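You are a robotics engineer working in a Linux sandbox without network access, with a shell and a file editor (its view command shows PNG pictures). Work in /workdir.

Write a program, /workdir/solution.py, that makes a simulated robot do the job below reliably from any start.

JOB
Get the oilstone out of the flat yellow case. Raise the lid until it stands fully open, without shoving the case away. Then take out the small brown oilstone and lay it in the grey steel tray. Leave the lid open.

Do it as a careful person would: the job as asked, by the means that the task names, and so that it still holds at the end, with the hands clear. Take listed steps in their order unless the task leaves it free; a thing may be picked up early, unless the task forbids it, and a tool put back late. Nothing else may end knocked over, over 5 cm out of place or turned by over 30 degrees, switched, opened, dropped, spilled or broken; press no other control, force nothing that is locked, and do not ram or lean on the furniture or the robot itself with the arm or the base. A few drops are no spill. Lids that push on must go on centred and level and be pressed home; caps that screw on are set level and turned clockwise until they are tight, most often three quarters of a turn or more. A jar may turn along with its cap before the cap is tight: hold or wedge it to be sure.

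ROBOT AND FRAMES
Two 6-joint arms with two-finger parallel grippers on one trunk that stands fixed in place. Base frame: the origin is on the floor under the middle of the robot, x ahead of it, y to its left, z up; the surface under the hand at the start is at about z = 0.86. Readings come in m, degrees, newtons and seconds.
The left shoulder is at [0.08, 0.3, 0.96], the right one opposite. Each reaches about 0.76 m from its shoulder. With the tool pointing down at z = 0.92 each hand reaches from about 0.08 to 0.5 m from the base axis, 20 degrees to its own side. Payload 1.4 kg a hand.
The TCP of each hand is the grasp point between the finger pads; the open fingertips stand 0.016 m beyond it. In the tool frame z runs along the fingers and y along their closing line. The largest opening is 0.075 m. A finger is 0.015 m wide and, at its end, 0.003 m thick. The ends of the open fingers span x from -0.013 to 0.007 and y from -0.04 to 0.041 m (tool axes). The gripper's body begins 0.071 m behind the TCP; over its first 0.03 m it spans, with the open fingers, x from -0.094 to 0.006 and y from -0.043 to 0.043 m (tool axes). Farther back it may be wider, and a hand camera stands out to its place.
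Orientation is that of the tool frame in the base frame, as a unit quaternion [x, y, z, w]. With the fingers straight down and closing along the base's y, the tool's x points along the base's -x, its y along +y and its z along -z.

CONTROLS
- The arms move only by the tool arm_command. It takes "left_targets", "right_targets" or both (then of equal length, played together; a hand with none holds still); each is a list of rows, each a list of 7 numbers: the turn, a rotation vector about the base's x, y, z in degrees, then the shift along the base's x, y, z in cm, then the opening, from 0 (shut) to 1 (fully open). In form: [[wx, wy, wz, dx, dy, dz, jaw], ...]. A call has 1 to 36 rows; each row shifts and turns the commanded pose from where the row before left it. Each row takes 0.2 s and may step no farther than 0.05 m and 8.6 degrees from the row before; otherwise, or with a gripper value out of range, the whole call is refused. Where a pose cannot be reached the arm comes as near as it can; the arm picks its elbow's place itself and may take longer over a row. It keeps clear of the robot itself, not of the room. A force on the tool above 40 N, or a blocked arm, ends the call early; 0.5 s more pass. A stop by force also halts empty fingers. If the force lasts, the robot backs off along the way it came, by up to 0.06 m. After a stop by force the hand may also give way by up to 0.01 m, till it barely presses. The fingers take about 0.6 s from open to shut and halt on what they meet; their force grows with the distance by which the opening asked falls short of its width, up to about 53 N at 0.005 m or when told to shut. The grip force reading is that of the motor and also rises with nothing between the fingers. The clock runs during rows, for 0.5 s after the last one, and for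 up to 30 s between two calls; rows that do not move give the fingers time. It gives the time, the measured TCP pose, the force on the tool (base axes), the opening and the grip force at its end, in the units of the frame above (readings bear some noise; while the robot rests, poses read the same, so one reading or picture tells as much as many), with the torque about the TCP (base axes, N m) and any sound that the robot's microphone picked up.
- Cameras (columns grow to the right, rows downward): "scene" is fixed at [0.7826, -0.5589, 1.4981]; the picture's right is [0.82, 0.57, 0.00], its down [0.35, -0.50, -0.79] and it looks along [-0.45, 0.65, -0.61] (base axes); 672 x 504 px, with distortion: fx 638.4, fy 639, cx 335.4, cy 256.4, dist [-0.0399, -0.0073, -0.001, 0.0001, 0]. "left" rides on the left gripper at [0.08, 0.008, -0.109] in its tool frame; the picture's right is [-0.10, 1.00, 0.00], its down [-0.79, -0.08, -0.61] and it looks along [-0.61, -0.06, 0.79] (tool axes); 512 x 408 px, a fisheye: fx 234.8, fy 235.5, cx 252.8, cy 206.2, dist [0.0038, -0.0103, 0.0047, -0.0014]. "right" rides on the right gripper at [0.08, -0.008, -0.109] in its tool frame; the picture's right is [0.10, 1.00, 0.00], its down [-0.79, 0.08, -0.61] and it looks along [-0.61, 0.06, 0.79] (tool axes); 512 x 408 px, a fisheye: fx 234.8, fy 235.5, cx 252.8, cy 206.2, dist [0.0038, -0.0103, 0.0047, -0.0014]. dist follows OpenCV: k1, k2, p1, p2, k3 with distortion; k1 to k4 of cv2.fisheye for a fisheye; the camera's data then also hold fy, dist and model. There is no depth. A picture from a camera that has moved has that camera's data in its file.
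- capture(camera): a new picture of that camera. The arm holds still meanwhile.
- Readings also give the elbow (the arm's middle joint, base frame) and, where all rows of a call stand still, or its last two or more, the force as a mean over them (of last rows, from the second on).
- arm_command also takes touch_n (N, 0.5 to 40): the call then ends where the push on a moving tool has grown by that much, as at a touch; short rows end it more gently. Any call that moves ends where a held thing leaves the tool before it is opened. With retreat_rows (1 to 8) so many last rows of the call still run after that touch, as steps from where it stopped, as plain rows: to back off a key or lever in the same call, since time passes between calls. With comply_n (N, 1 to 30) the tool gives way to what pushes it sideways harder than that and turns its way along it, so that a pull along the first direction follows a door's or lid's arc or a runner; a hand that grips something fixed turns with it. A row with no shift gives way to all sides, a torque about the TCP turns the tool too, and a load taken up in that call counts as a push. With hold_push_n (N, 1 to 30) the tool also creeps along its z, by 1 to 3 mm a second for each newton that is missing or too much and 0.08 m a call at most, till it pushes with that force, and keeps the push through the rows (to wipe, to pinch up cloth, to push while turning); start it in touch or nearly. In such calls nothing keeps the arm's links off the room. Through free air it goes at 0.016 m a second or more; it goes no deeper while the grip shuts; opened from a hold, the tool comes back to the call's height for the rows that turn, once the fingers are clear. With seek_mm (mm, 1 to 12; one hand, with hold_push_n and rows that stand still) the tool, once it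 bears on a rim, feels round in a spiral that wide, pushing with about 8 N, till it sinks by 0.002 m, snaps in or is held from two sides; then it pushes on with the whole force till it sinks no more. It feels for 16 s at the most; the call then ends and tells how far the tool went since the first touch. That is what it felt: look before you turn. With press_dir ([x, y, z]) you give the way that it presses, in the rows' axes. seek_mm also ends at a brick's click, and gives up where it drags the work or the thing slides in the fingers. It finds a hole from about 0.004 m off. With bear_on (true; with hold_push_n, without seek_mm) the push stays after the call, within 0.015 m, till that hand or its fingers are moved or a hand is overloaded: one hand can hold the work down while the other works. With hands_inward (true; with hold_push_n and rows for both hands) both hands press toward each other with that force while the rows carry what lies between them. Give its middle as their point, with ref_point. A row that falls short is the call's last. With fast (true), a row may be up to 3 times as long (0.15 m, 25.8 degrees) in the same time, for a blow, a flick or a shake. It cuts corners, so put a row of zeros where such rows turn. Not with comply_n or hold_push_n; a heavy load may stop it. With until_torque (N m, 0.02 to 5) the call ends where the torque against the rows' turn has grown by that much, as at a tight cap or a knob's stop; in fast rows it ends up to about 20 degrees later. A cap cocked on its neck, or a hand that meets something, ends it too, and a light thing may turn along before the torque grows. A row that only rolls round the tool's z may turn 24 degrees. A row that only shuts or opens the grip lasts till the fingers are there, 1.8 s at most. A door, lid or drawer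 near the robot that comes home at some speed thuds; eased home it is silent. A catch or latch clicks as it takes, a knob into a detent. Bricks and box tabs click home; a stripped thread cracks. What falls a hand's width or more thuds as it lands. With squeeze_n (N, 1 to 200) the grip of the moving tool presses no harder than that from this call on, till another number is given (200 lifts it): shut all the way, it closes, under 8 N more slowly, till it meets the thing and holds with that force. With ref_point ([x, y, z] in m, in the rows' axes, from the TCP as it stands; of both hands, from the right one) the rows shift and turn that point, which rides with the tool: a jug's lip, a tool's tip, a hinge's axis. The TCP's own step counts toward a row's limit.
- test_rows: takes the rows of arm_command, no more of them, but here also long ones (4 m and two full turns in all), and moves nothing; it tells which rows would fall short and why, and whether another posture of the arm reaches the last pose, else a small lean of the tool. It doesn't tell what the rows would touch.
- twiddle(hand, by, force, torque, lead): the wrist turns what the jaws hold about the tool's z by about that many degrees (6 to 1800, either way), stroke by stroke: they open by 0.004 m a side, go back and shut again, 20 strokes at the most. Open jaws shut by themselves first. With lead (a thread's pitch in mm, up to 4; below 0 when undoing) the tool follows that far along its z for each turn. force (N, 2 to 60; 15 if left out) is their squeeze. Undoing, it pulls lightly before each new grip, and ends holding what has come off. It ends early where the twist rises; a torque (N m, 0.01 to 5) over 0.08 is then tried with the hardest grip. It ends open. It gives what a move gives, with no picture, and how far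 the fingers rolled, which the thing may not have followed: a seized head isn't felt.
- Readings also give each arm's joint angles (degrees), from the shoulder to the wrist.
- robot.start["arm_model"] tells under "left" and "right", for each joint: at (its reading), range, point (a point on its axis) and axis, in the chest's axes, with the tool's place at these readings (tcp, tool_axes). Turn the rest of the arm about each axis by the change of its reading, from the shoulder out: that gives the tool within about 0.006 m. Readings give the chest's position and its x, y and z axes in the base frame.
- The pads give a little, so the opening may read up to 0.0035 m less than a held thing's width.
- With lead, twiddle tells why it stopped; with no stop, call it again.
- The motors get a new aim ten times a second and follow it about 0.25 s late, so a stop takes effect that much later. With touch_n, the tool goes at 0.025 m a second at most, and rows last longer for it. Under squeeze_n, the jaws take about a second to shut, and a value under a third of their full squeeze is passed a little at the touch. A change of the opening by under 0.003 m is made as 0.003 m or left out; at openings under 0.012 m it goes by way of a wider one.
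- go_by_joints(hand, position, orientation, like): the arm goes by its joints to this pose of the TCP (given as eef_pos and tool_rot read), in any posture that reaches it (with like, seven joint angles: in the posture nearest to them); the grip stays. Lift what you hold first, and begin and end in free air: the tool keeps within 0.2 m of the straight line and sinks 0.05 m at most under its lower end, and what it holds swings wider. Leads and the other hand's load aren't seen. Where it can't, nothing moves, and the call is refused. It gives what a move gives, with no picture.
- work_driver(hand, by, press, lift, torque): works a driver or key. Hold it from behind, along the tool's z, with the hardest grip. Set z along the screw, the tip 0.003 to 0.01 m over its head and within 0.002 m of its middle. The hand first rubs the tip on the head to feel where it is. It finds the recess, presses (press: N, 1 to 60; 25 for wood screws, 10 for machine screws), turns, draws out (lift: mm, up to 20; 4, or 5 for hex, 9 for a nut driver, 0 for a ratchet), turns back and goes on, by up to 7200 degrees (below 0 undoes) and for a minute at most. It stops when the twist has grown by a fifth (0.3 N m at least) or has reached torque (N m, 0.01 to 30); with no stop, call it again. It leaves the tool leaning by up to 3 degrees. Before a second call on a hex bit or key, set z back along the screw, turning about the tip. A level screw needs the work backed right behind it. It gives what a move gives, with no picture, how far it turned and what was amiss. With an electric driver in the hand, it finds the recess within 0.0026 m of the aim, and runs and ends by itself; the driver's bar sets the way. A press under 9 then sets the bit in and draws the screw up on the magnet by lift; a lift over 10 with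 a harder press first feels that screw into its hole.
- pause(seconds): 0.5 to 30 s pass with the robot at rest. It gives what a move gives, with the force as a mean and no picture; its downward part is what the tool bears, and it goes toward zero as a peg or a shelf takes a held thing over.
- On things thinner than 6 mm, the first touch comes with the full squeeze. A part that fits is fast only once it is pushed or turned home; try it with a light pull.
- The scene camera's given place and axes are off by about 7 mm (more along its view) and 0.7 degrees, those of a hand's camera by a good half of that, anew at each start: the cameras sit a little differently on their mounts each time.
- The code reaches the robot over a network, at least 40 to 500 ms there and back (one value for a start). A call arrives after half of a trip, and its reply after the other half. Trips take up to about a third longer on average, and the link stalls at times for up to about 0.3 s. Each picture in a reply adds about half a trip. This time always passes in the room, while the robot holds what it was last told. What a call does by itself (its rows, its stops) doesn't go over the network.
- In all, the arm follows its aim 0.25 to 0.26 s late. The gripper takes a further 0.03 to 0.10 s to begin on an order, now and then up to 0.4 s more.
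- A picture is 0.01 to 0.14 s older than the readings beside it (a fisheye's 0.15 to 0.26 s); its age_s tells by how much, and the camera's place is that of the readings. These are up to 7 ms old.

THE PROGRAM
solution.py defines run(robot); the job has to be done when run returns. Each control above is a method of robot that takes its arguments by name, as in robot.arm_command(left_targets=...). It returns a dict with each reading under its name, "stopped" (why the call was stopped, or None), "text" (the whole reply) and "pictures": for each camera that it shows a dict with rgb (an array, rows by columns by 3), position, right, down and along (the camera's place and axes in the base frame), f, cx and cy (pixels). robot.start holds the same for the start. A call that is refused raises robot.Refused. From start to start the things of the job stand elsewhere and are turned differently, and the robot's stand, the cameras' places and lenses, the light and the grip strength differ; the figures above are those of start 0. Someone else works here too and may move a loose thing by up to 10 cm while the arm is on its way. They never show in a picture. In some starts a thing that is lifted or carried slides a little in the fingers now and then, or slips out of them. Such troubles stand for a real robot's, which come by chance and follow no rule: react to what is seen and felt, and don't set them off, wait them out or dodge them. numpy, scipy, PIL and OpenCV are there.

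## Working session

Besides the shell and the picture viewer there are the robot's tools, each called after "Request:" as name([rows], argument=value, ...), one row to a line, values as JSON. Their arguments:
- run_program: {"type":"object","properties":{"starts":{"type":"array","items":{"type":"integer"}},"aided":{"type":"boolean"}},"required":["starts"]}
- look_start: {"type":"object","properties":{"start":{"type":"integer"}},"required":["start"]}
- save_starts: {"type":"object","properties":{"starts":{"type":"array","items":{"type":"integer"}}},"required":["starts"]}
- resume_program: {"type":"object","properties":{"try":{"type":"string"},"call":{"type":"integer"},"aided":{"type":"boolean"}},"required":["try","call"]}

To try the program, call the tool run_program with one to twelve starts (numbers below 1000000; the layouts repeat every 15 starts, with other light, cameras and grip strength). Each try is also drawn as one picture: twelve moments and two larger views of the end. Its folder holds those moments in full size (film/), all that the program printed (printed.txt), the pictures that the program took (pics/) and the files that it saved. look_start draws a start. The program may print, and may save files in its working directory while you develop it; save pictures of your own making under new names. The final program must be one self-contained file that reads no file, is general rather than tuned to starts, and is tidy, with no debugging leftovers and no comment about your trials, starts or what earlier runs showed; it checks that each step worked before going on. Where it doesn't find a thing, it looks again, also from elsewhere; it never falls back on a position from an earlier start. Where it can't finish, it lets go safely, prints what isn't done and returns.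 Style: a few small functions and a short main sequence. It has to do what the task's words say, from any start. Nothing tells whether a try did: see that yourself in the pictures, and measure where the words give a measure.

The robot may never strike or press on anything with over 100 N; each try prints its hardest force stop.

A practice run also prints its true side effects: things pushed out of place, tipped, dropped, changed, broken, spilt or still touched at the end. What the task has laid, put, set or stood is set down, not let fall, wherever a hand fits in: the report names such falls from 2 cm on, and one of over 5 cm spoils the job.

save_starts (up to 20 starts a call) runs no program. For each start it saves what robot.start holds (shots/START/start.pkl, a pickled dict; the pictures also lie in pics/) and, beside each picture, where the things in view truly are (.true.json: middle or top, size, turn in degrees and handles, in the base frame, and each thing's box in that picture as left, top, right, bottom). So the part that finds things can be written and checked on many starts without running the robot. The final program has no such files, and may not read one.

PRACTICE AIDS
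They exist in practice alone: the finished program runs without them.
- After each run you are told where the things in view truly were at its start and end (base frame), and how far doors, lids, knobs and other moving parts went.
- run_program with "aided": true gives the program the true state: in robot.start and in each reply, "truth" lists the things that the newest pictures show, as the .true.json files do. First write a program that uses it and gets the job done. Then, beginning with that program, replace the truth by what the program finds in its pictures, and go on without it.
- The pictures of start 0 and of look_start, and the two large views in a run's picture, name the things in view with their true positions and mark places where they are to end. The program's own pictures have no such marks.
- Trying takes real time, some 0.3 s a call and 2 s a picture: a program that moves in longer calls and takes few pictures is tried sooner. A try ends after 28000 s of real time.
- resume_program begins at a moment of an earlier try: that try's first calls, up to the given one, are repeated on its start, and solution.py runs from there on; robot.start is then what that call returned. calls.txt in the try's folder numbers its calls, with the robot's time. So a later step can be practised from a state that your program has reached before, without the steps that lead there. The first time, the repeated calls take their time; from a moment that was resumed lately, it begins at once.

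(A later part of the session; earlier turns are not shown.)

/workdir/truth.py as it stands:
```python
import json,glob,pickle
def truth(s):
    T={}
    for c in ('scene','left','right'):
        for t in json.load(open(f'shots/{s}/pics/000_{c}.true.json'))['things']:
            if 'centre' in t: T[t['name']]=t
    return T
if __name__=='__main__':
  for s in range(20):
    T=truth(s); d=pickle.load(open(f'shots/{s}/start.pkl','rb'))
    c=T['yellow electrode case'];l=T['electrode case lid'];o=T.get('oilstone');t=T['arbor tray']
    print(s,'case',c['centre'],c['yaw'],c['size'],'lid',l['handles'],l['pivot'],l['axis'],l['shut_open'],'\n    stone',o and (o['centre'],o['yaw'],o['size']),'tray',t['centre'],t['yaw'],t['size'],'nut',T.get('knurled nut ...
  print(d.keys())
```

View /workdir/m0.png

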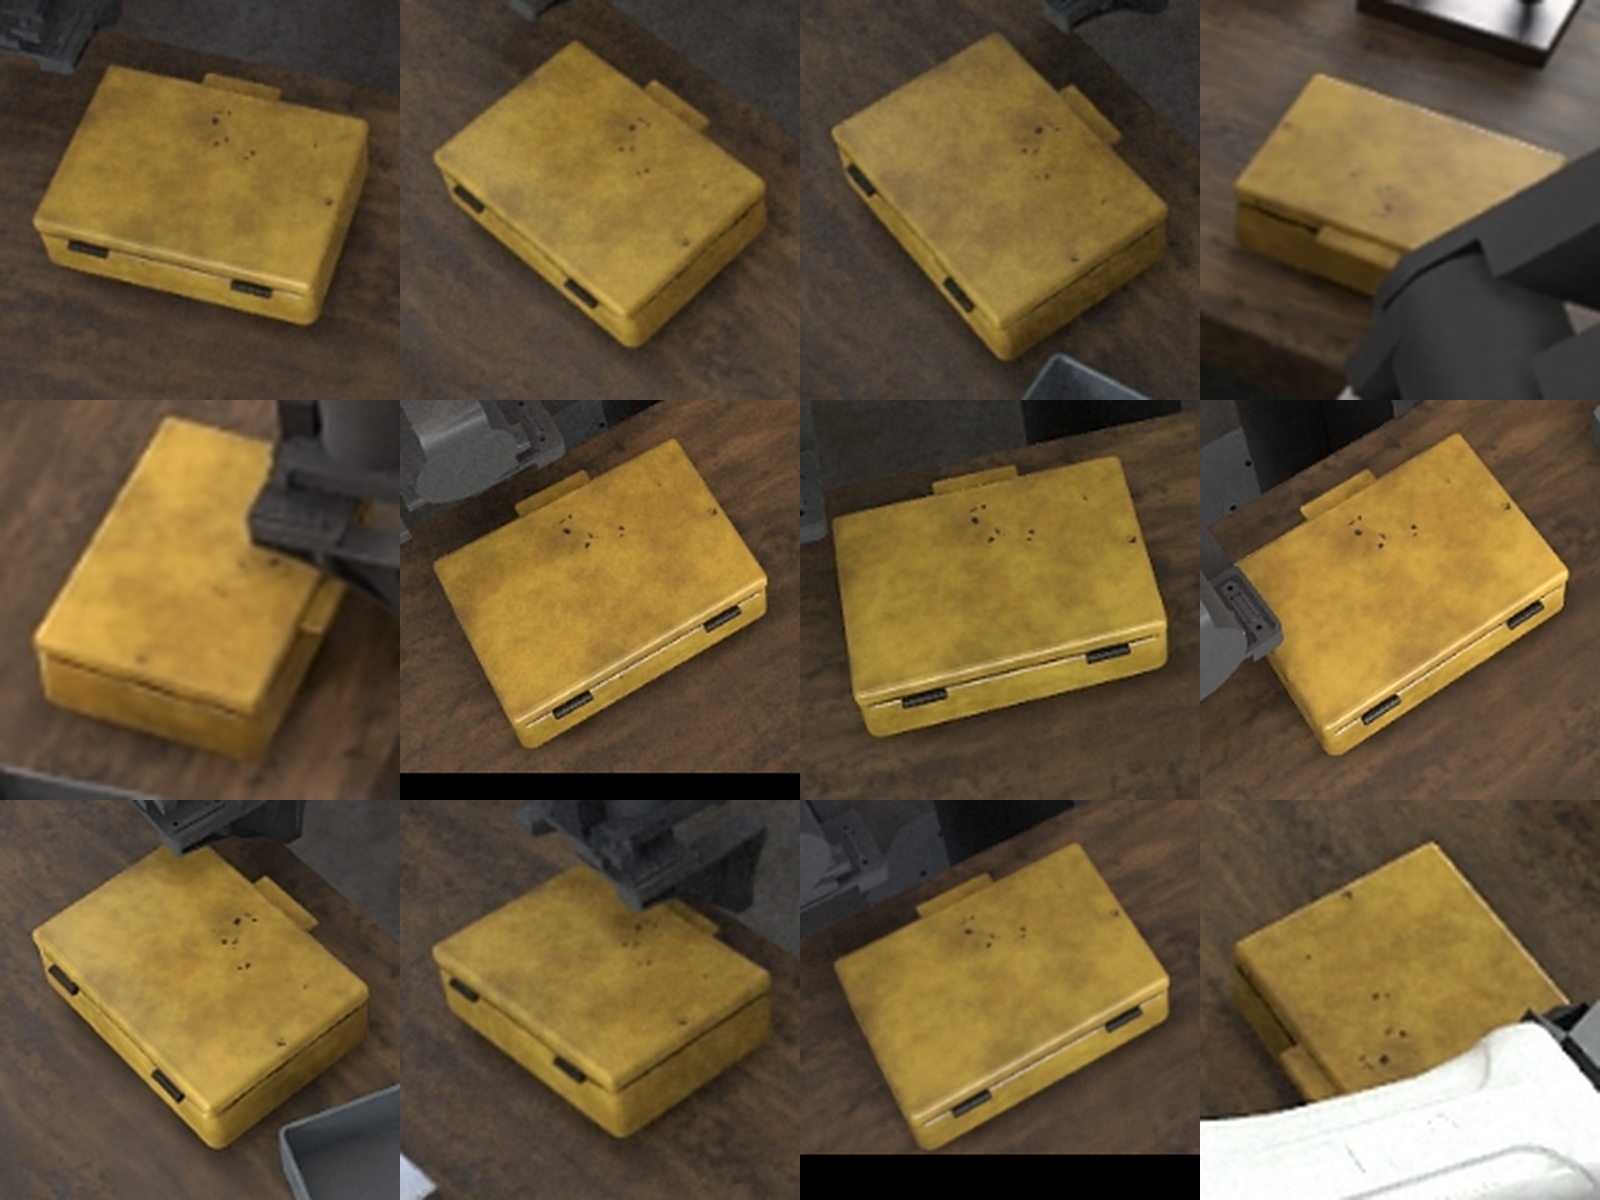

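```bash
cd /workdir; sed -i "s/d\['scene'\]/d['pictures']['scene']/" truth.py; python3 truth.py
```

```text
0 case [0.52, -0.15, 0.878] -90.0 [0.17, 0.12, 0.036] lid [[0.452, -0.15, 0.902]] [0.582, -0.15, 0.897] [0.0, 1.0, 0.0] [0.0, 110.0] 
    stone ([0.52, -0.15, 0.875], -90.0, [0.1, 0.025, 0.022]) tray [0.526, 0.172, 0.88] -171.0 [0.2, 0.13, 0.04] nut [0.75, -0.15, 0.898] -90.0 R [0.3979, -0.299, 0.8858] cam [ 0.7826 -0.5589  1.4981]
1 case [0.52, -0.15, 0.878] -90.0 [0.17, 0.12, 0.036] lid [[0.452, -0.15, 0.902]] [0.582, -0.15, 0.897] [0.0, 1.0, 0.0] [0.0, 110.0] 
    stone ([0.52, -0.15, 0.875], -90.0, [0.1, 0.025, 0.022]) tray [0.546, 0.112, 0.88] 136.0 [0.2, 0.13, 0.04] nut [0.75, -0.15, 0.898] -90.0 R [0.398, -0.3004, 0.8856] cam [0.9583 0.1018 1.6571]
2 case [0.52, -0.15, 0.878] -90.0 [0.17, 0.12, 0.036] lid [[0.452, -0.15, 0.902]] [0.582, -0.15, 0.897] [0.0, 1.0, 0.0] [0.0, 110.0] 
    stone ([0.52, -0.15, 0.875], -90.0, [0.1, 0.025, 0.022]) tray [0.498, 0.182, 0.88] 159.0 [0.2, 0.13, 0.04] nut [0.75, -0.15, 0.898] -90.0 R [0.3941, -0.3008, 0.8856] cam [0.8011 0.3181 1.7009]
3 case [0.47, -0.2, 0.878] -90.0 [0.17, 0.12, 0.036] lid [[0.402, -0.2, 0.902]] [0.532, -0.2, 0.897] [0.0, 1.0, 0.0] [0.0, 110.0] 
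    stone ([0.47, -0.2, 0.875], -90.0, [0.1, 0.025, 0.022]) tray [0.536, 0.03, 0.88] 111.0 [0.2, 0.13, 0.04] nut [0.7, -0.2, 0.898] -90.0 R [0.3043, -0.2998, 0.8839] cam [0.7475 0.3175 1.7228]
4 case [0.52, -0.15, 0.878] -90.0 [0.17, 0.12, 0.036] lid [[0.452, -0.15, 0.902]] [0.582, -0.15, 0.897] [0.0, 1.0, 0.0] [0.0, 110.0] 
    stone ([0.52, -0.15, 0.875], -90.0, [0.1, 0.025, 0.022]) tray [0.481, 0.214, 0.88] -18.0 [0.2, 0.13, 0.04] nut [0.75, -0.15, 0.898] -90.0 R [0.3983, -0.2992, 0.8852] cam [ 0.1614 -0.4639  1.6848]
5 case [0.47, -0.15, 0.878] -90.0 [0.17, 0.12, 0.036] lid [[0.402, -0.15, 0.902]] [0.532, -0.15, 0.897] [0.0, 1.0, 0.0] [0.0, 110.0] 
    stone ([0.47, -0.15, 0.875], -90.0, [0.1, 0.025, 0.022]) tray [0.513, 0.06, 0.88] -16.0 [0.2, 0.13, 0.04] nut [0.7, -0.15, 0.898] -90.0 R [0.3973, -0.2998, 0.8848] cam [ 0.6952 -0.4514  1.6475]
6 case [0.52, -0.25, 0.878] -90.0 [0.17, 0.12, 0.036] lid [[0.452, -0.25, 0.902]] [0.583, -0.25, 0.897] [0.0, 1.0, 0.0] [0.0, 110.0] 
    stone None tray [0.494, -0.001, 0.88] 96.0 [0.2, 0.13, 0.04] nut [0.75, -0.17, 0.898] -90.0 R [0.398, -0.3012, 0.8862] cam [0.0861 0.6605 1.9762]
7 case [0.57, -0.2, 0.878] -90.0 [0.17, 0.12, 0.036] lid [[0.502, -0.2, 0.902]] [0.632, -0.2, 0.897] [0.0, 1.0, 0.0] [0.0, 110.0] 
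    stone ([0.57, -0.2, 0.875], -90.0, [0.1, 0.025, 0.022]) tray [0.63, 0.16, 0.88] -144.0 [0.2, 0.13, 0.04] nut [0.8, -0.12, 0.898] -90.0 R [0.3975, -0.2996, 0.8844] cam [ 0.9929 -0.3076  1.6318]
8 case [0.52, -0.15, 0.878] -90.0 [0.17, 0.12, 0.036] lid [[0.452, -0.15, 0.902]] [0.582, -0.15, 0.897] [0.0, 1.0, 0.0] [0.0, 110.0] 
    stone ([0.52, -0.15, 0.875], -90.0, [0.1, 0.025, 0.022]) tray [0.539, 0.17, 0.88] 159.0 [0.2, 0.13, 0.04] nut [0.75, -0.15, 0.898] -90.0 R [0.3956, -0.2995, 0.8853] cam [ 1.0339 -0.3109  1.9896]
9 case [0.47, -0.25, 0.878] -90.0 [0.17, 0.12, 0.036] lid [[0.402, -0.25, 0.902]] [0.532, -0.25, 0.897] [0.0, 1.0, 0.0] [0.0, 110.0] 
    stone ([0.47, -0.25, 0.875], -90.0, [0.1, 0.025, 0.022]) tray [0.53, 0.076, 0.88] 122.0 [0.2, 0.13, 0.04] nut [0.7, -0.17, 0.898] -90.0 R [0.3078, -0.3001, 0.8845] cam [ 0.8406 -0.3327  1.6566]
10 case [0.52, -0.2, 0.878] -90.0 [0.17, 0.12, 0.036] lid [[0.452, -0.2, 0.902]] [0.582, -0.2, 0.897] [0.0, 1.0, 0.0] [0.0, 110.0] 
    stone ([0.52, -0.2, 0.875], -90.0, [0.1, 0.025, 0.022]) tray [0.574, 0.124, 0.88] 54.0 [0.2, 0.13, 0.04] nut [0.75, -0.2, 0.898] -90.0 R [0.3968, -0.3039, 0.8846] cam [ 0.7741 -0.3225  1.724 ]
11 case [0.52, -0.25, 0.878] -90.0 [0.17, 0.12, 0.036] lid [[0.452, -0.25, 0.902]] [0.582, -0.25, 0.897] [0.0, 1.0, 0.0] [0.0, 110.0] 
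    stone ([0.52, -0.25, 0.875], -90.0, [0.1, 0.025, 0.022]) tray [0.521, 0.162, 0.88] -107.0 [0.2, 0.13, 0.04] nut [0.75, -0.17, 0.898] -90.0 R [0.3983, -0.2998, 0.8847] cam [0.9373 0.4153 1.5432]
12 case [0.52, -0.2, 0.878] -90.0 [0.17, 0.12, 0.036] lid [[0.452, -0.2, 0.902]] [0.582, -0.2, 0.897] [0.0, 1.0, 0.0] [0.0, 110.0] 
    stone ([0.52, -0.2, 0.875], -90.0, [0.1, 0.025, 0.022]) tray [0.531, 0.03, 0.88] 69.0 [0.2, 0.13, 0.04] nut [0.75, -0.2, 0.898] -90.0 R [0.3975, -0.2995, 0.8848] cam [0.8159 0.3122 1.6826]
13 case [0.47, -0.15, 0.878] -90.0 [0.17, 0.12, 0.036] lid [[0.402, -0.15, 0.902]] [0.532, -0.15, 0.897] [0.0, 1.0, 0.0] [0.0, 110.0] 
    stone ([0.47, -0.15, 0.875], -90.0, [0.1, 0.025, 0.022]) tray [0.512, 0.113, 0.88] -93.0 [0.2, 0.13, 0.04] nut [0.7, -0.15, 0.898] -90.0 R [0.3963, -0.2981, 0.8845] cam [ 0.804  -0.3009  1.6622]
14 case [0.52, -0.25, 0.878] -90.0 [0.17, 0.12, 0.036] lid [[0.452, -0.25, 0.902]] [0.582, -0.25, 0.897] [0.0, 1.0, 0.0] [0.0, 110.0] 
    stone ([0.52, -0.25, 0.875], -90.0, [0.1, 0.025, 0.022]) tray [0.523, 0.118, 0.88] -8.0 [0.2, 0.13, 0.04] nut None None R [0.243, -0.6043, 0.8817] cam [-0.2485 -0.4974  1.6636]
15 case [0.52, -0.15, 0.878] -90.0 [0.17, 0.12, 0.036] lid [[0.452, -0.15, 0.902]] [0.582, -0.15, 0.897] [0.0, 1.0, 0.0] [0.0, 110.0] 
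    stone ([0.52, -0.15, 0.875], -90.0, [0.1, 0.025, 0.022]) tray [0.526, 0.172, 0.88] -171.0 [0.2, 0.13, 0.04] nut [0.75, -0.15, 0.898] -90.0 R [0.3979, -0.2971, 0.8847] cam [ 1.1891 -0.2405  1.8784]
16 case [0.52, -0.15, 0.878] -90.0 [0.17, 0.12, 0.036] lid [[0.452, -0.15, 0.902]] [0.582, -0.15, 0.897] [0.0, 1.0, 0.0] [0.0, 110.0] 
    stone ([0.52, -0.15, 0.875], -90.0, [0.1, 0.025, 0.022]) tray [0.546, 0.112, 0.88] 136.0 [0.2, 0.13, 0.04] nut [0.75, -0.15, 0.898] -90.0 R [0.3982, -0.2971, 0.8848] cam [ 0.9909 -0.1566  1.6104]
17 case [0.52, -0.15, 0.878] -90.0 [0.17, 0.12, 0.036] lid [[0.452, -0.15, 0.902]] [0.582, -0.15, 0.897] [0.0, 1.0, 0.0] [0.0, 110.0] 
    stone ([0.52, -0.15, 0.875], -90.0, [0.1, 0.025, 0.022]) tray [0.498, 0.182, 0.88] 159.0 [0.2, 0.13, 0.04] nut [0.75, -0.07, 0.898] -90.0 R [0.3938, -0.2994, 0.8845] cam [ 0.7101 -0.5709  1.5553]
18 case [0.47, -0.2, 0.878] -90.0 [0.17, 0.12, 0.036] lid [[0.402, -0.2, 0.902]] [0.532, -0.2, 0.897] [0.0, 1.0, 0.0] [0.0, 110.0] 
    stone ([0.47, -0.2, 0.875], -90.0, [0.1, 0.025, 0.022]) tray [0.536, 0.03, 0.88] 111.0 [0.2, 0.13, 0.04] nut [0.7, -0.2, 0.898] -90.0 R [0.304, -0.299, 0.884] cam [ 0.8768 -0.411   1.5686]
19 case [0.52, -0.15, 0.878] -90.0 [0.17, 0.12, 0.036] lid [[0.452, -0.15, 0.902]] [0.582, -0.15, 0.897] [0.0, 1.0, 0.0] [0.0, 110.0] 
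    stone ([0.52, -0.15, 0.875], -90.0, [0.1, 0.025, 0.022]) tray [0.481, 0.214, 0.88] -18.0 [0.2, 0.13, 0.04] nut [0.75, -0.07, 0.898] -90.0 R [0.3979, -0.2992, 0.8855] cam [ 0.9497 -0.1722  1.6433]
dict_keys(['stopped', 'text', 'clock', 'left_eef_pos', 'left_tool_rot', 'left_ft_force', 'left_ft_torque', 'left_opening', 'left_gripper_force', 'left_joint angles', 'left_elbow', 'right_eef_pos', 'right_tool_rot', 'right_ft_force', 'right_ft_torque', 'right_opening', 'right_gripper_force', 'right_joint angles', 'right_elbow', 'chest position', 'chest axes', 'pictures', 'arm_model'])
```

```bash
cd /workdir; cat > solution.py <<'E'
import numpy as np, pickle
from scipy.spatial.transform import Rotation as Rot
DOWN=Rot.from_quat([0,1,0,0])
def ori(yaw=0,pitch=0,roll=0):
    return Rot.from_euler('z',yaw,degrees=True)*Rot.from_euler('y',-pitch,degrees=True)*Rot.from_euler('z',roll,degrees=True)*DOWN
LOG=[]
class Arm:
    def __init__(s,robot,side):
        s.r=robot;s.side=side;s.last=robot.start
        s.p=np.array(robot.start[side+'_eef_pos']);s.R=Rot.from_quat(robot.start[side+'_tool_rot']);s.jaw=1
    def go(s,p,R=None,jaw=None,step=0.03,**kw):
        R=s.R if R is None else R
        if jaw is not None: s.jaw=jaw
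        d=np.array(p)-s.p;w=(R*s.R.inv()).as_rotvec(degrees=True)
        n=int(max(1,np.ceil(np.linalg.norm(d)/step),np.ceil(np.linalg.norm(w)/7)))
        rows=[[*(w/n),*(d/n*100),s.jaw]]*n
        o=s.r.arm_command(**{s.side+'_targets':[list(map(float,r)) for r in rows]},**kw)
        s.p=np.array(p,float);s.R=R;s.last=o
        print(s.side,'cmd',np.round(p,4),'err',np.round((np.array(o[s.side+'_eef_pos'])-p)*1000,1),np.round((Rot.from_quat(o[s.side+'_tool_rot'])*R.inv()).as_rotvec(degrees=True),1),'F',o[s.side+'_ft_force'],o['stopped'],list(o['pictures']),o[s.side+'_joint angles'])
        return o
def run(robot):
    def cap(c):
        o=robot.capture(camera=c);LOG.append(o);return o
    R=Arm(robot,'right');L=Arm(robot,'left')
    o=R.go([0.38,-0.3,1.02]);print(o['text'],o.keys())
    L.go([0.38,0.3,1.02])
    o=cap('scene');print(o['text'],o.keys())
    R.go([0.45,-0.15,1.0]);cap('right')
    R.go([0.45,-0.15,0.95]);cap('right')
    R.go([0.40,-0.15,0.95],ori(0,20));cap('right')
    R.go([0.40,-0.15,0.95],ori(0,45),0);cap('right')
    R.go([0.40,-0.15,0.90],ori(0,60),0);cap('right');cap('scene')
    R.go([0.40,-0.15,1.0],ori(0,0),0)
    R.go([0.50,-0.15,1.0],ori(0,0,90),1);cap('right');cap('scene')
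    R.go([0.40,-0.12,1.0],ori(0,0,0),1)
    L.go([0.40,0.08,1.05],ori(-90,40,0),1);cap('left');cap('scene')
    R.go([0.40,-0.12,1.0],ori(0,0,90),1);cap('left');cap('scene')
    R.go([0.40,-0.12,1.0],ori(0,0,90),0);cap('left');cap('scene')
    print(robot.test_rows(right_targets=[[0,0,0,30,0,0,1]]))
    pickle.dump(LOG,open('log.pkl','wb'))
E
```

```text
(no output)
```

Request:
run_program(starts=[1], aided=true)

```text
start 1: the program ran to its end; ended at 31 s after 29 calls; force stops 0; side effects: none; picture: runs/002_start1/film.png
truly, at the start (base frame, m): electrode case lid middle [0.519, -0.15, 0.904], turned to -0.0 degrees (shut 0.0, open 110.0); oilstone middle [0.52, -0.15, 0.875], turned -90.0 degrees; arbor tray top [0.546, 0.112, 0.864], turned 136.0 degrees; yellow electrode case middle [0.52, -0.15, 0.878], turned -90.0 degrees; arbor tray middle [0.546, 0.112, 0.88], turned 136.0 degrees; left bench drawer middle [0.58, 0.28, 0.71], slid to 0.0 (shut 0.0, open 0.36); middle bench drawer middle [0.58, -0.2, 0.71], slid to 0.0 (shut 0.0, open 0.36); bright burr middle [0.71, 0.341, 0.866], slid to -0.0 (shut 0.0, open 0.003); nylon blank middle [0.71, -0.38, 0.882], turned -90.0 degrees; nylon pip middle [0.71, -0.38, 0.904], slid to -0.0 (shut 0.0, open 0.005); steel flat middle [0.71, 0.42, 0.866], turned -90.0 degrees; aluminium blank middle [0.695, -0.46, 0.882], turned -90.0 degrees; aluminium pip middle [0.695, -0.46, 0.904], slid to -0.0 (shut 0.0, open 0.005); dull burr middle [0.77, 0.341, 0.866], slid to 0.0 (shut 0.0, open 0.003); knurled nut middle [0.75, -0.15, 0.898], turned -90.0 degrees; brass blank middle [0.69, -0.55, 0.882], turned -90.0 degrees
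truly, at the end (base frame, m): electrode case lid middle [0.519, -0.15, 0.904], turned to -0.0 degrees (shut 0.0, open 110.0); arbor tray top [0.546, 0.112, 0.864], turned 136.0 degrees; arbor tray middle [0.546, 0.112, 0.88], turned 136.0 degrees; yellow electrode case middle [0.52, -0.15, 0.878], turned -90.0 degrees; front bush middle [0.73, 0.05, 0.886], slid to 0.0 (shut 0.0, open 0.016); steel link middle [0.73, 0.034, 0.871], turned -90.0 degrees; middle bench drawer middle [0.58, -0.2, 0.71], slid to 0.0 (shut 0.0, open 0.36); knurled nut middle [0.75, -0.07, 0.898], turned -90.0 degrees; nylon pip middle [0.71, -0.38, 0.904], slid to -0.0 (shut 0.0, open 0.005); nylon blank middle [0.71, -0.38, 0.882], turned -90.0 degrees; press ram middle [0.82, 0.2, 1.102], slid to 0.0 (shut 0.0, open 0.06); fixture plate middle [0.75, -0.11, 0.882], turned -90.0 degrees; aluminium pip middle [0.695, -0.46, 0.904], slid to -0.0 (shut 0.0, open 0.005); knurled nut middle [0.75, -0.15, 0.898], turned -90.0 degrees
truly, parts that move: electrode case lid turns from 0 (shut) to 110 (open) degrees: -0 at the start, -0 to -0 on the way, -0 at the end; left bench drawer slides from 0 (shut) to 360 (open) mm: 0 at the start, 0 to 0 on the way, 0 at the end; middle bench drawer slides from 0 (shut) to 360 (open) mm: 0 at the start, 0 to 0 on the way, 0 at the end; bright burr slides from 0 (shut) to 3 (open) mm: -0 at the start, -0 to -0 on the way, -0 at the end; nylon pip slides from 0 (shut) to 5 (open) mm: -0 at the start, -0 to -0 on the way, -0 at the end; aluminium pip slides from 0 (shut) to 5 (open) mm: -0 at the start, -0 to -0 on the way, -0 at the end; dull burr slides from 0 (shut) to 3 (open) mm: 0 at the start, 0 to 0 on the way, 0 at the end; brass pip slides from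 0 (shut) to 5 (open) mm: 0 at the start, 0 to 0 on the way, 0 at the end
 shoulder); short by 0.201 m and 0.0 degrees; no clear posture reaches the last pose from here; it does with the tool turned by [12.0, -27.0, 0.0] degrees about the base axes)', 'right hand would fall short': 'row 1 (row 1: joint 4 at its end (1 is at the shoulder); short by 0.201 m and 0.0 degrees; no clear posture reaches the last pose from here; it does with the tool turned by [12.0, -27.0, 0.0] degrees about the base axes)', 'truth': [{'name': 'electrode case lid', 'centre': [0.519, -0.15, 0.904], 'handles': [[0.452, -0.15, 0.902]], 'moves': 'turns', 'axis': [0.0, 1.0, 0.0], 'pivot': [0.582, -0.15, 0.897], 'now': -0.0, 'shut_open': [0.0, 110.0]}, {'name': 'arbor tray', 'top': [0.546, 0.112, 0.864], 'size': [0.194, 0.124], 'yaw': 136.0}, {'name': 'arbor tray', 'centre': [0.546, 0.112, 0.88], 'size': [0.2, 0.13, 0.04], 'yaw': 136.0, 'tilt': 0, 'foot_top_z': [0.86, 0.9]}, {'name': 'yellow electrode case', 'centre': [0.52, -0.15, 0.878], 'size': [0.17, 0.12, 0.036], 'yaw': -90.0, 'tilt': 0, 'foot_top_z': [0.86, 0.896]}, {'name': 'front bush', 'centre': [0.73, 0.05, 0.886], 'moves': 'slides', 'axis': [0.0, 0.0, -1.0], 'now': 0.0, 'shut_open': [0.0, 0.016]}, {'name': 'steel link', 'centre': [0.73, 0.034, 0.871], 'size': [0.088, 0.056, 0.022], 'yaw': -90.0, 'tilt': 0, 'foot_top_z': [0.86, 0.882]}, {'name': 'middle bench drawer', 'centre': [0.58, -0.2, 0.71], 'handles': [[0.404, -0.2, 0.72]], 'moves': 'slides', 'axis': [-1.0, 0.0, 0.0], 'now': 0.0, 'shut_open': [0.0, 0.36]}, {'name': 'knurled nut', 'centre': [0.75, -0.07, 0.898], 'size': [0.028, 0.028, 0.02], 'yaw': -90.0, 'tilt': 0, 'foot_top_z': [0.888, 0.908]}, {'name': 'nylon pip', 'centre': [0.71, -0.38, 0.904], 'moves': 'slides', 'axis': [0.0, 0.0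, -1.0], 'now': -0.0, 'shut_open': [0.0, 0.005]}, {'name': 'nylon blank', 'centre': [0.71, -0.38, 0.882], 'size': [0.05, 0.03, 0.044], 'yaw': -90.0, 'tilt': 0, 'foot_top_z': [0.86, 0.904]}, {'name': 'press ram', 'centre': [0.82, 0.2, 1.102], 'moves': 'slides', 'axis': [0.0, 0.0, -1.0], 'now': 0.0, 'shut_open': [0.0, 0.06]}, {'name': 'fixture plate', 'centre': [0.75, -0.11, 0.882], 'size': [0.14, 0.09, 0.045], 'yaw': -90.0, 'tilt': 0, 'foot_top_z': [0.86, 0.905]}, {'name': 'aluminium pip', 'centre': [0.695, -0.46, 0.904], 'moves': 'slides', 'axis': [0.0, 0.0, -1.0], 'now': -0.0, 'shut_open': [0.0, 0.005]}, {'name': 'knurled nut', 'centre': [0.75, -0.15, 0.898], 'size': [0.028, 0.028, 0.02], 'yaw': -90.0, 'tilt': 0, 'foot_top_z': [0.888, 0.908]}], 'pictures': {}}
```

```bash
cd /workdir/runs/002_start1; ls . pics film; cut -c1-600 printed.txt; cut -c1-200 calls.txt
```

```text
.:
calls.txt
film
film.png
log.pkl
pics
printed.txt
solution.py

film:
00_0s.png
01_4s.png
02_10s.png
03_12s.png
04_17s.png
05_18s.png
06_18s.png
07_25s.png
08_25s.png
09_29s.png
10_31s.png
11_31s.png

pics:
000_left.json
000_left.png
000_right.json
000_right.png
000_scene.json
000_scene.png
003_scene.json
003_scene.png
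005_right.json
005_right.png
007_right.json
007_right.png
009_right.json
009_right.png
012_right.json
012_right.png
014_right.json
014_right.png
015_scene.json
015_scene.png
019_right.json
019_right.png
020_scene.json
020_scene.png
024_left.json
024_left.png
025_scene.json
025_scene.png
027_left.json
027_left.png
028_scene.json
028_scene.png
030_left.json
030_left.png
031_scene.json
031_scene.png
right cmd [ 0.38 -0.3   1.02] err [-0.4 -0.5 -7.4] [ 0.   0.9 -0.1] F [-3.7, 0.2, -4.2] None [] [-0.3, 21.9, 0.0, 71.0, 87.7, 89.5, -0.2]
clock: 1.6
left_eef_pos: [0.3984, 0.2993, 0.8866]
left_tool_rot: [0.005, 1.0, 0.003, 0.003]
left_ft_force: [0.2, 0.5, 0.4]
left_ft_torque: [-0.01, -0.02, -0.03]
left_opening: 0.0749
left_gripper_force: 0.2
left_joint angles: [0.3, 26.6, 0.0, 93.0, 60.0, 90.3, -0.3]
left_elbow: [0.198, 0.299, 1.1961]
right_eef_pos: [0.3796, -0.3005, 1.0126]
right_tool_rot: [0.001, 1.0, 0.004, -0.005]
right_ft_force: [-3.7, 0.2, -4.2]
right_ft_torque: [0.02, -0.05, -0.02]
right_opening: 0.0749
right_gripper_force: 0.0
right_joint angles: [-0.3, 21.9, 0.0, 71.0, 87.7, 89.5, -0.2]
right_elbow: [0.1778, -0.3013, 1.2051]
right joints allow a turn about the tool's z of: [120.0, -120.0]
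chest position: [-0.0, -0.0, 0.9601]
chest axes: [[1.0, 0.0, 0.0], [0.0, 1.0, 0.0], [0.0, 0.0, 1.0]] dict_keys(['stopped', 'text', 'clock', 'left_eef_pos', 'left_tool_rot', 'left_ft_force', 'left_ft_torque', 'left_opening', 'left_gripper_force', 'left_joint angles', 'left_elbow', 'right_eef_pos', 'right_tool_rot', 'right_ft_force', 'right_ft_torque', 'right_opening', 'right_gripper_force', 'right_joint angles', 'right_elbow', "right joints allow a turn about the tool's z of", 'chest position', 'chest axes', 'truth', 'pictures'])
left cmd [0.38 0.3  1.02] err [ 1.3 -0.8 -6.2] [0.  0.3 0. ] F [-3.8, -0.3, -3.7] None [] [0.3, 21.7, 0.0, 70.9, 87.3, 90.3, -0.3]
taken dict_keys(['stopped', 'text', 'taken', 'truth', 'pictures'])
right cmd [ 0.45 -0.15  1.  ] err [ -58.4 -125.1   17.1] [ 0.1 -1.   0.2] F [-4.5, -0.6, -1.9] None [] [3.5, 23.2, 0.0, 67.8, 87.5, 89.5, 3.4]
right cmd [ 0.45 -0.15  0.95] err [ -58.6 -125.6   11.8] [0.1 0.2 0.2] F [6.7, -0.9, 2.4] None [] [3.5, 23.1, 0.0, 80.8, 76.0, 89.4, 3.3]
right cmd [ 0.4  -0.15  0.95] err [ -58.9 -125.2   14.9] [ 0.3 -0.1  0.3] F [5.9, -0.3, 2.9] None [] [5.2, -6.8, 0.0, 114.3, 52.3, 91.4, 4.6]
right cmd [ 0.4  -0.15  0.95] err [ -59.6 -125.1   15.3] [ 0.2 -0.2  0.1] F [1.9, 0.2, 1.4] None [] [7.1, -29.2, 0.0, 138.5, 25.6, 94.8, 5.1]
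right cmd [ 0.4  -0.15  0.9 ] err [ -59.5 -125.6   16.2] [ 0.3 -0.1  0. ] F [0.9, 1.1, 2.1] None [] [8.5, -36.2, 0.0, 162.9, -6.6, 97.2, 4.5]
right cmd [ 0.4  -0.15  1.  ] err [ -61.4 -125.5   14.7] [-0.3 -0.6 -0.2] F [-5.8, 0.1, -3.6] None [] [4.6, 11.3, 0.0, 84.1, 84.0, 90.4, 4.8]
right cmd [ 0.5  -0.15  1.  ] err [ -86.1 -127.1   13.4] [  0.4  -0.7 -21.3] F [-4.8, -2.4, -2.4] None [] [9.8, 23.4, 0.0, 68.5, 87.3, 89.9, -59.0]
right cmd [ 0.4  -0.12  1.  ] err [ -83.3 -125.    12. ] [ -0.6  -0.1 -20. ] F [4.7, 0.8, 2.4] None [] [7.9, 6.7, 0.0, 90.2, 83.2, 90.5, 27.9]
left cmd [0.4  0.08 1.05] err [-1.7  3.  -1.1] [ 0.3 -0.3  0.5] F [-5.2, 1.9, -4.4] None [] [23.2, 17.4, 0.0, 71.9, 72.1, 54.3, -60.4]
right cmd [ 0.4  -0.12  1.  ] err [ -81.7 -126.2   11.6] [  0.3  -0.2 -21.1] F [3.8, 0.5, 2.0] None [] [19.0, 4.0, 0.0, 93.2, 82.5, 89.8, -49.9]
right cmd [ 0.4  -0.12  1.  ] err [ -83.2 -126.    12.1] [  0.2  -0.2 -21. ] F [1.0, -0.2, 0.1] None [] [19.2, 3.7, 0.0, 93.5, 82.6, 89.9, -49.9]
{'stopped': None, 'text': 'right hand would fall short: row 1 (row 1: joint 4 at its end (1 is at the shoulder); short by 0.201 m and 0.0 degrees; no clear posture reaches the last pose from here; it does with the tool turned by [12.0, -27.0, 0.0] degrees about the base axes)', 'right hand would fall short': 'row 1 (row 1: joint 4 at its end (1 is at the shoulder); short by 0.201 m and 0.0 degrees; no clear posture reaches the last pose from here; it does with the tool turned by [12.0, -27.0, 0.0] degrees about the base axes)', 'truth': [{'name': 'electrode case lid', 'centre': [0.519, -0.15, 
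1 1.6 s arm_command
2 3.3 s arm_command
3 3.6 s capture
4 4.8 s arm_command
5 5.0 s capture
6 6.2 s arm_command
7 6.4 s capture
8 7.8 s arm_command
9 8.1 s capture
10 9.6 s arm_command
11 9.8 s capture
12 11.2 s arm_command
13 11.4 s capture
14 11.7 s capture
15 14.3 s arm_command
16 17.2 s arm_command
17 17.4 s capture
18 17.7 s capture
19 21.1 s arm_command
20 24.6 s arm_command
21 24.8 s capture
22 25.1 s capture
23 28.5 s arm_command
24 28.7 s capture
25 28.9 s capture
26 30.4 s arm_command
27 30.6 s capture
28 30.9 s capture
29 31.1 s test_rows
```

View /workdir/runs/002_start1/film.png

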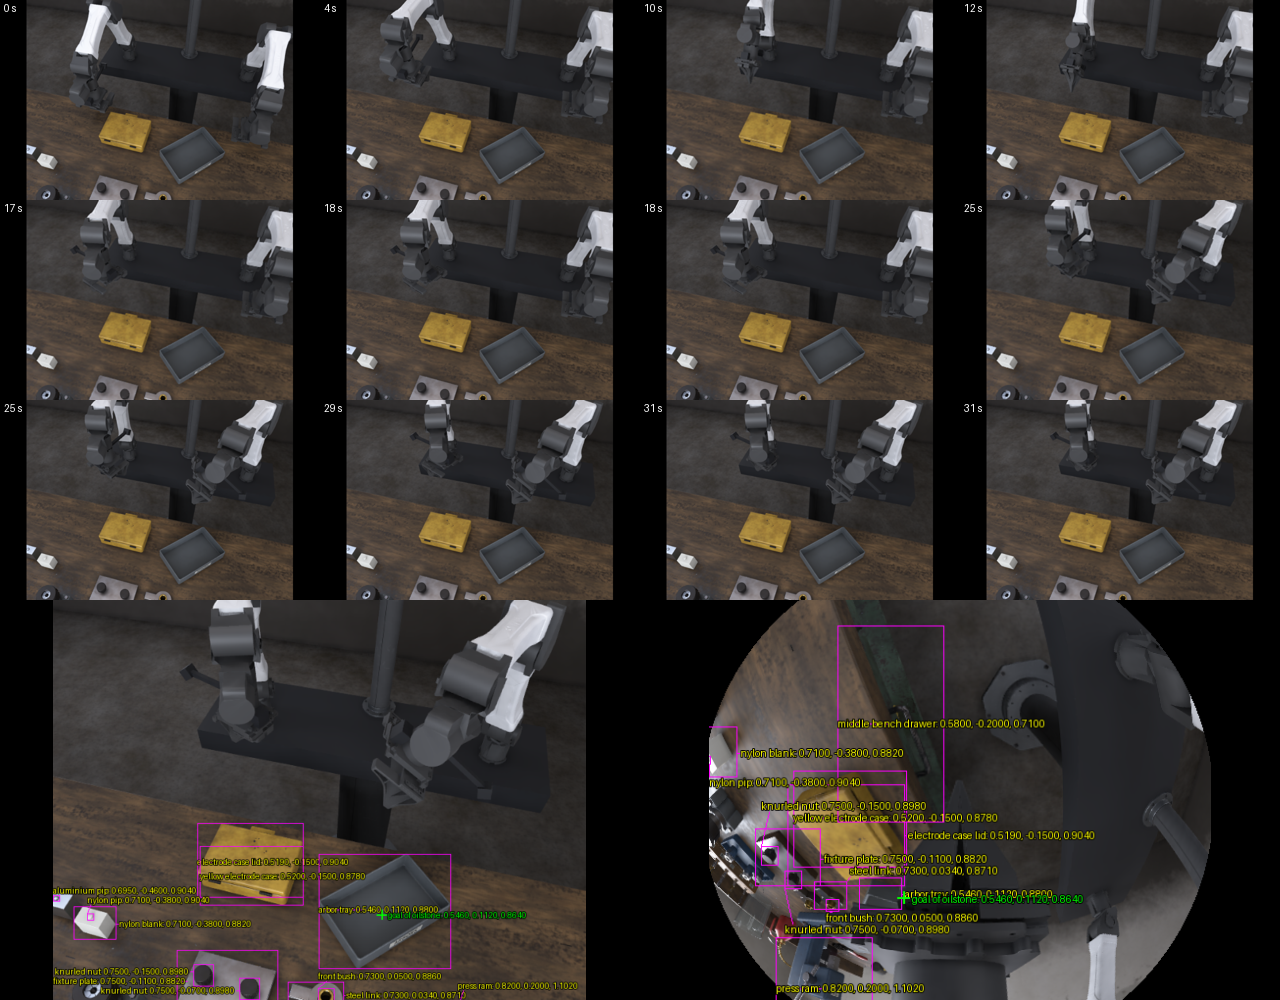

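```bash
cd /workdir; cat > mont.py <<'E'
import sys
from PIL import Image,ImageDraw
def mont(files,out,cols=3,scale=1):
    ims=[Image.open(f).convert('RGB') for f in files]
    ims=[i.resize((int(i.width*scale),int(i.height*scale)),Image.LANCZOS) for i in ims]
    w=max(i.width for i in ims);h=max(i.height for i in ims)
    M=Image.new('RGB',(w*cols,h*((len(ims)+cols-1)//cols)))
    for k,(i,f) in enumerate(zip(ims,files)):
        ImageDraw.Draw(i).text((3,3),'/'.join(f.split('/')[-3:]),fill=(255,255,0))
        M.paste(i,(w*(k%cols),h*(k//cols)))
    M.save(out)
if __name__=='__main__':
    mont(sys.argv[3:],'/workdir/m0.png',int(sys.argv[1]),float(sys.argv[2]))
E
cd runs/002_start1/pics; python3 /workdir/mont.py 3 1 005_right.png 009_right.png 012_right.png 024_left.png 027_left.png 030_left.png 015_scene.png 025_scene.png 028_scene.png
```

```text
(no output)
```

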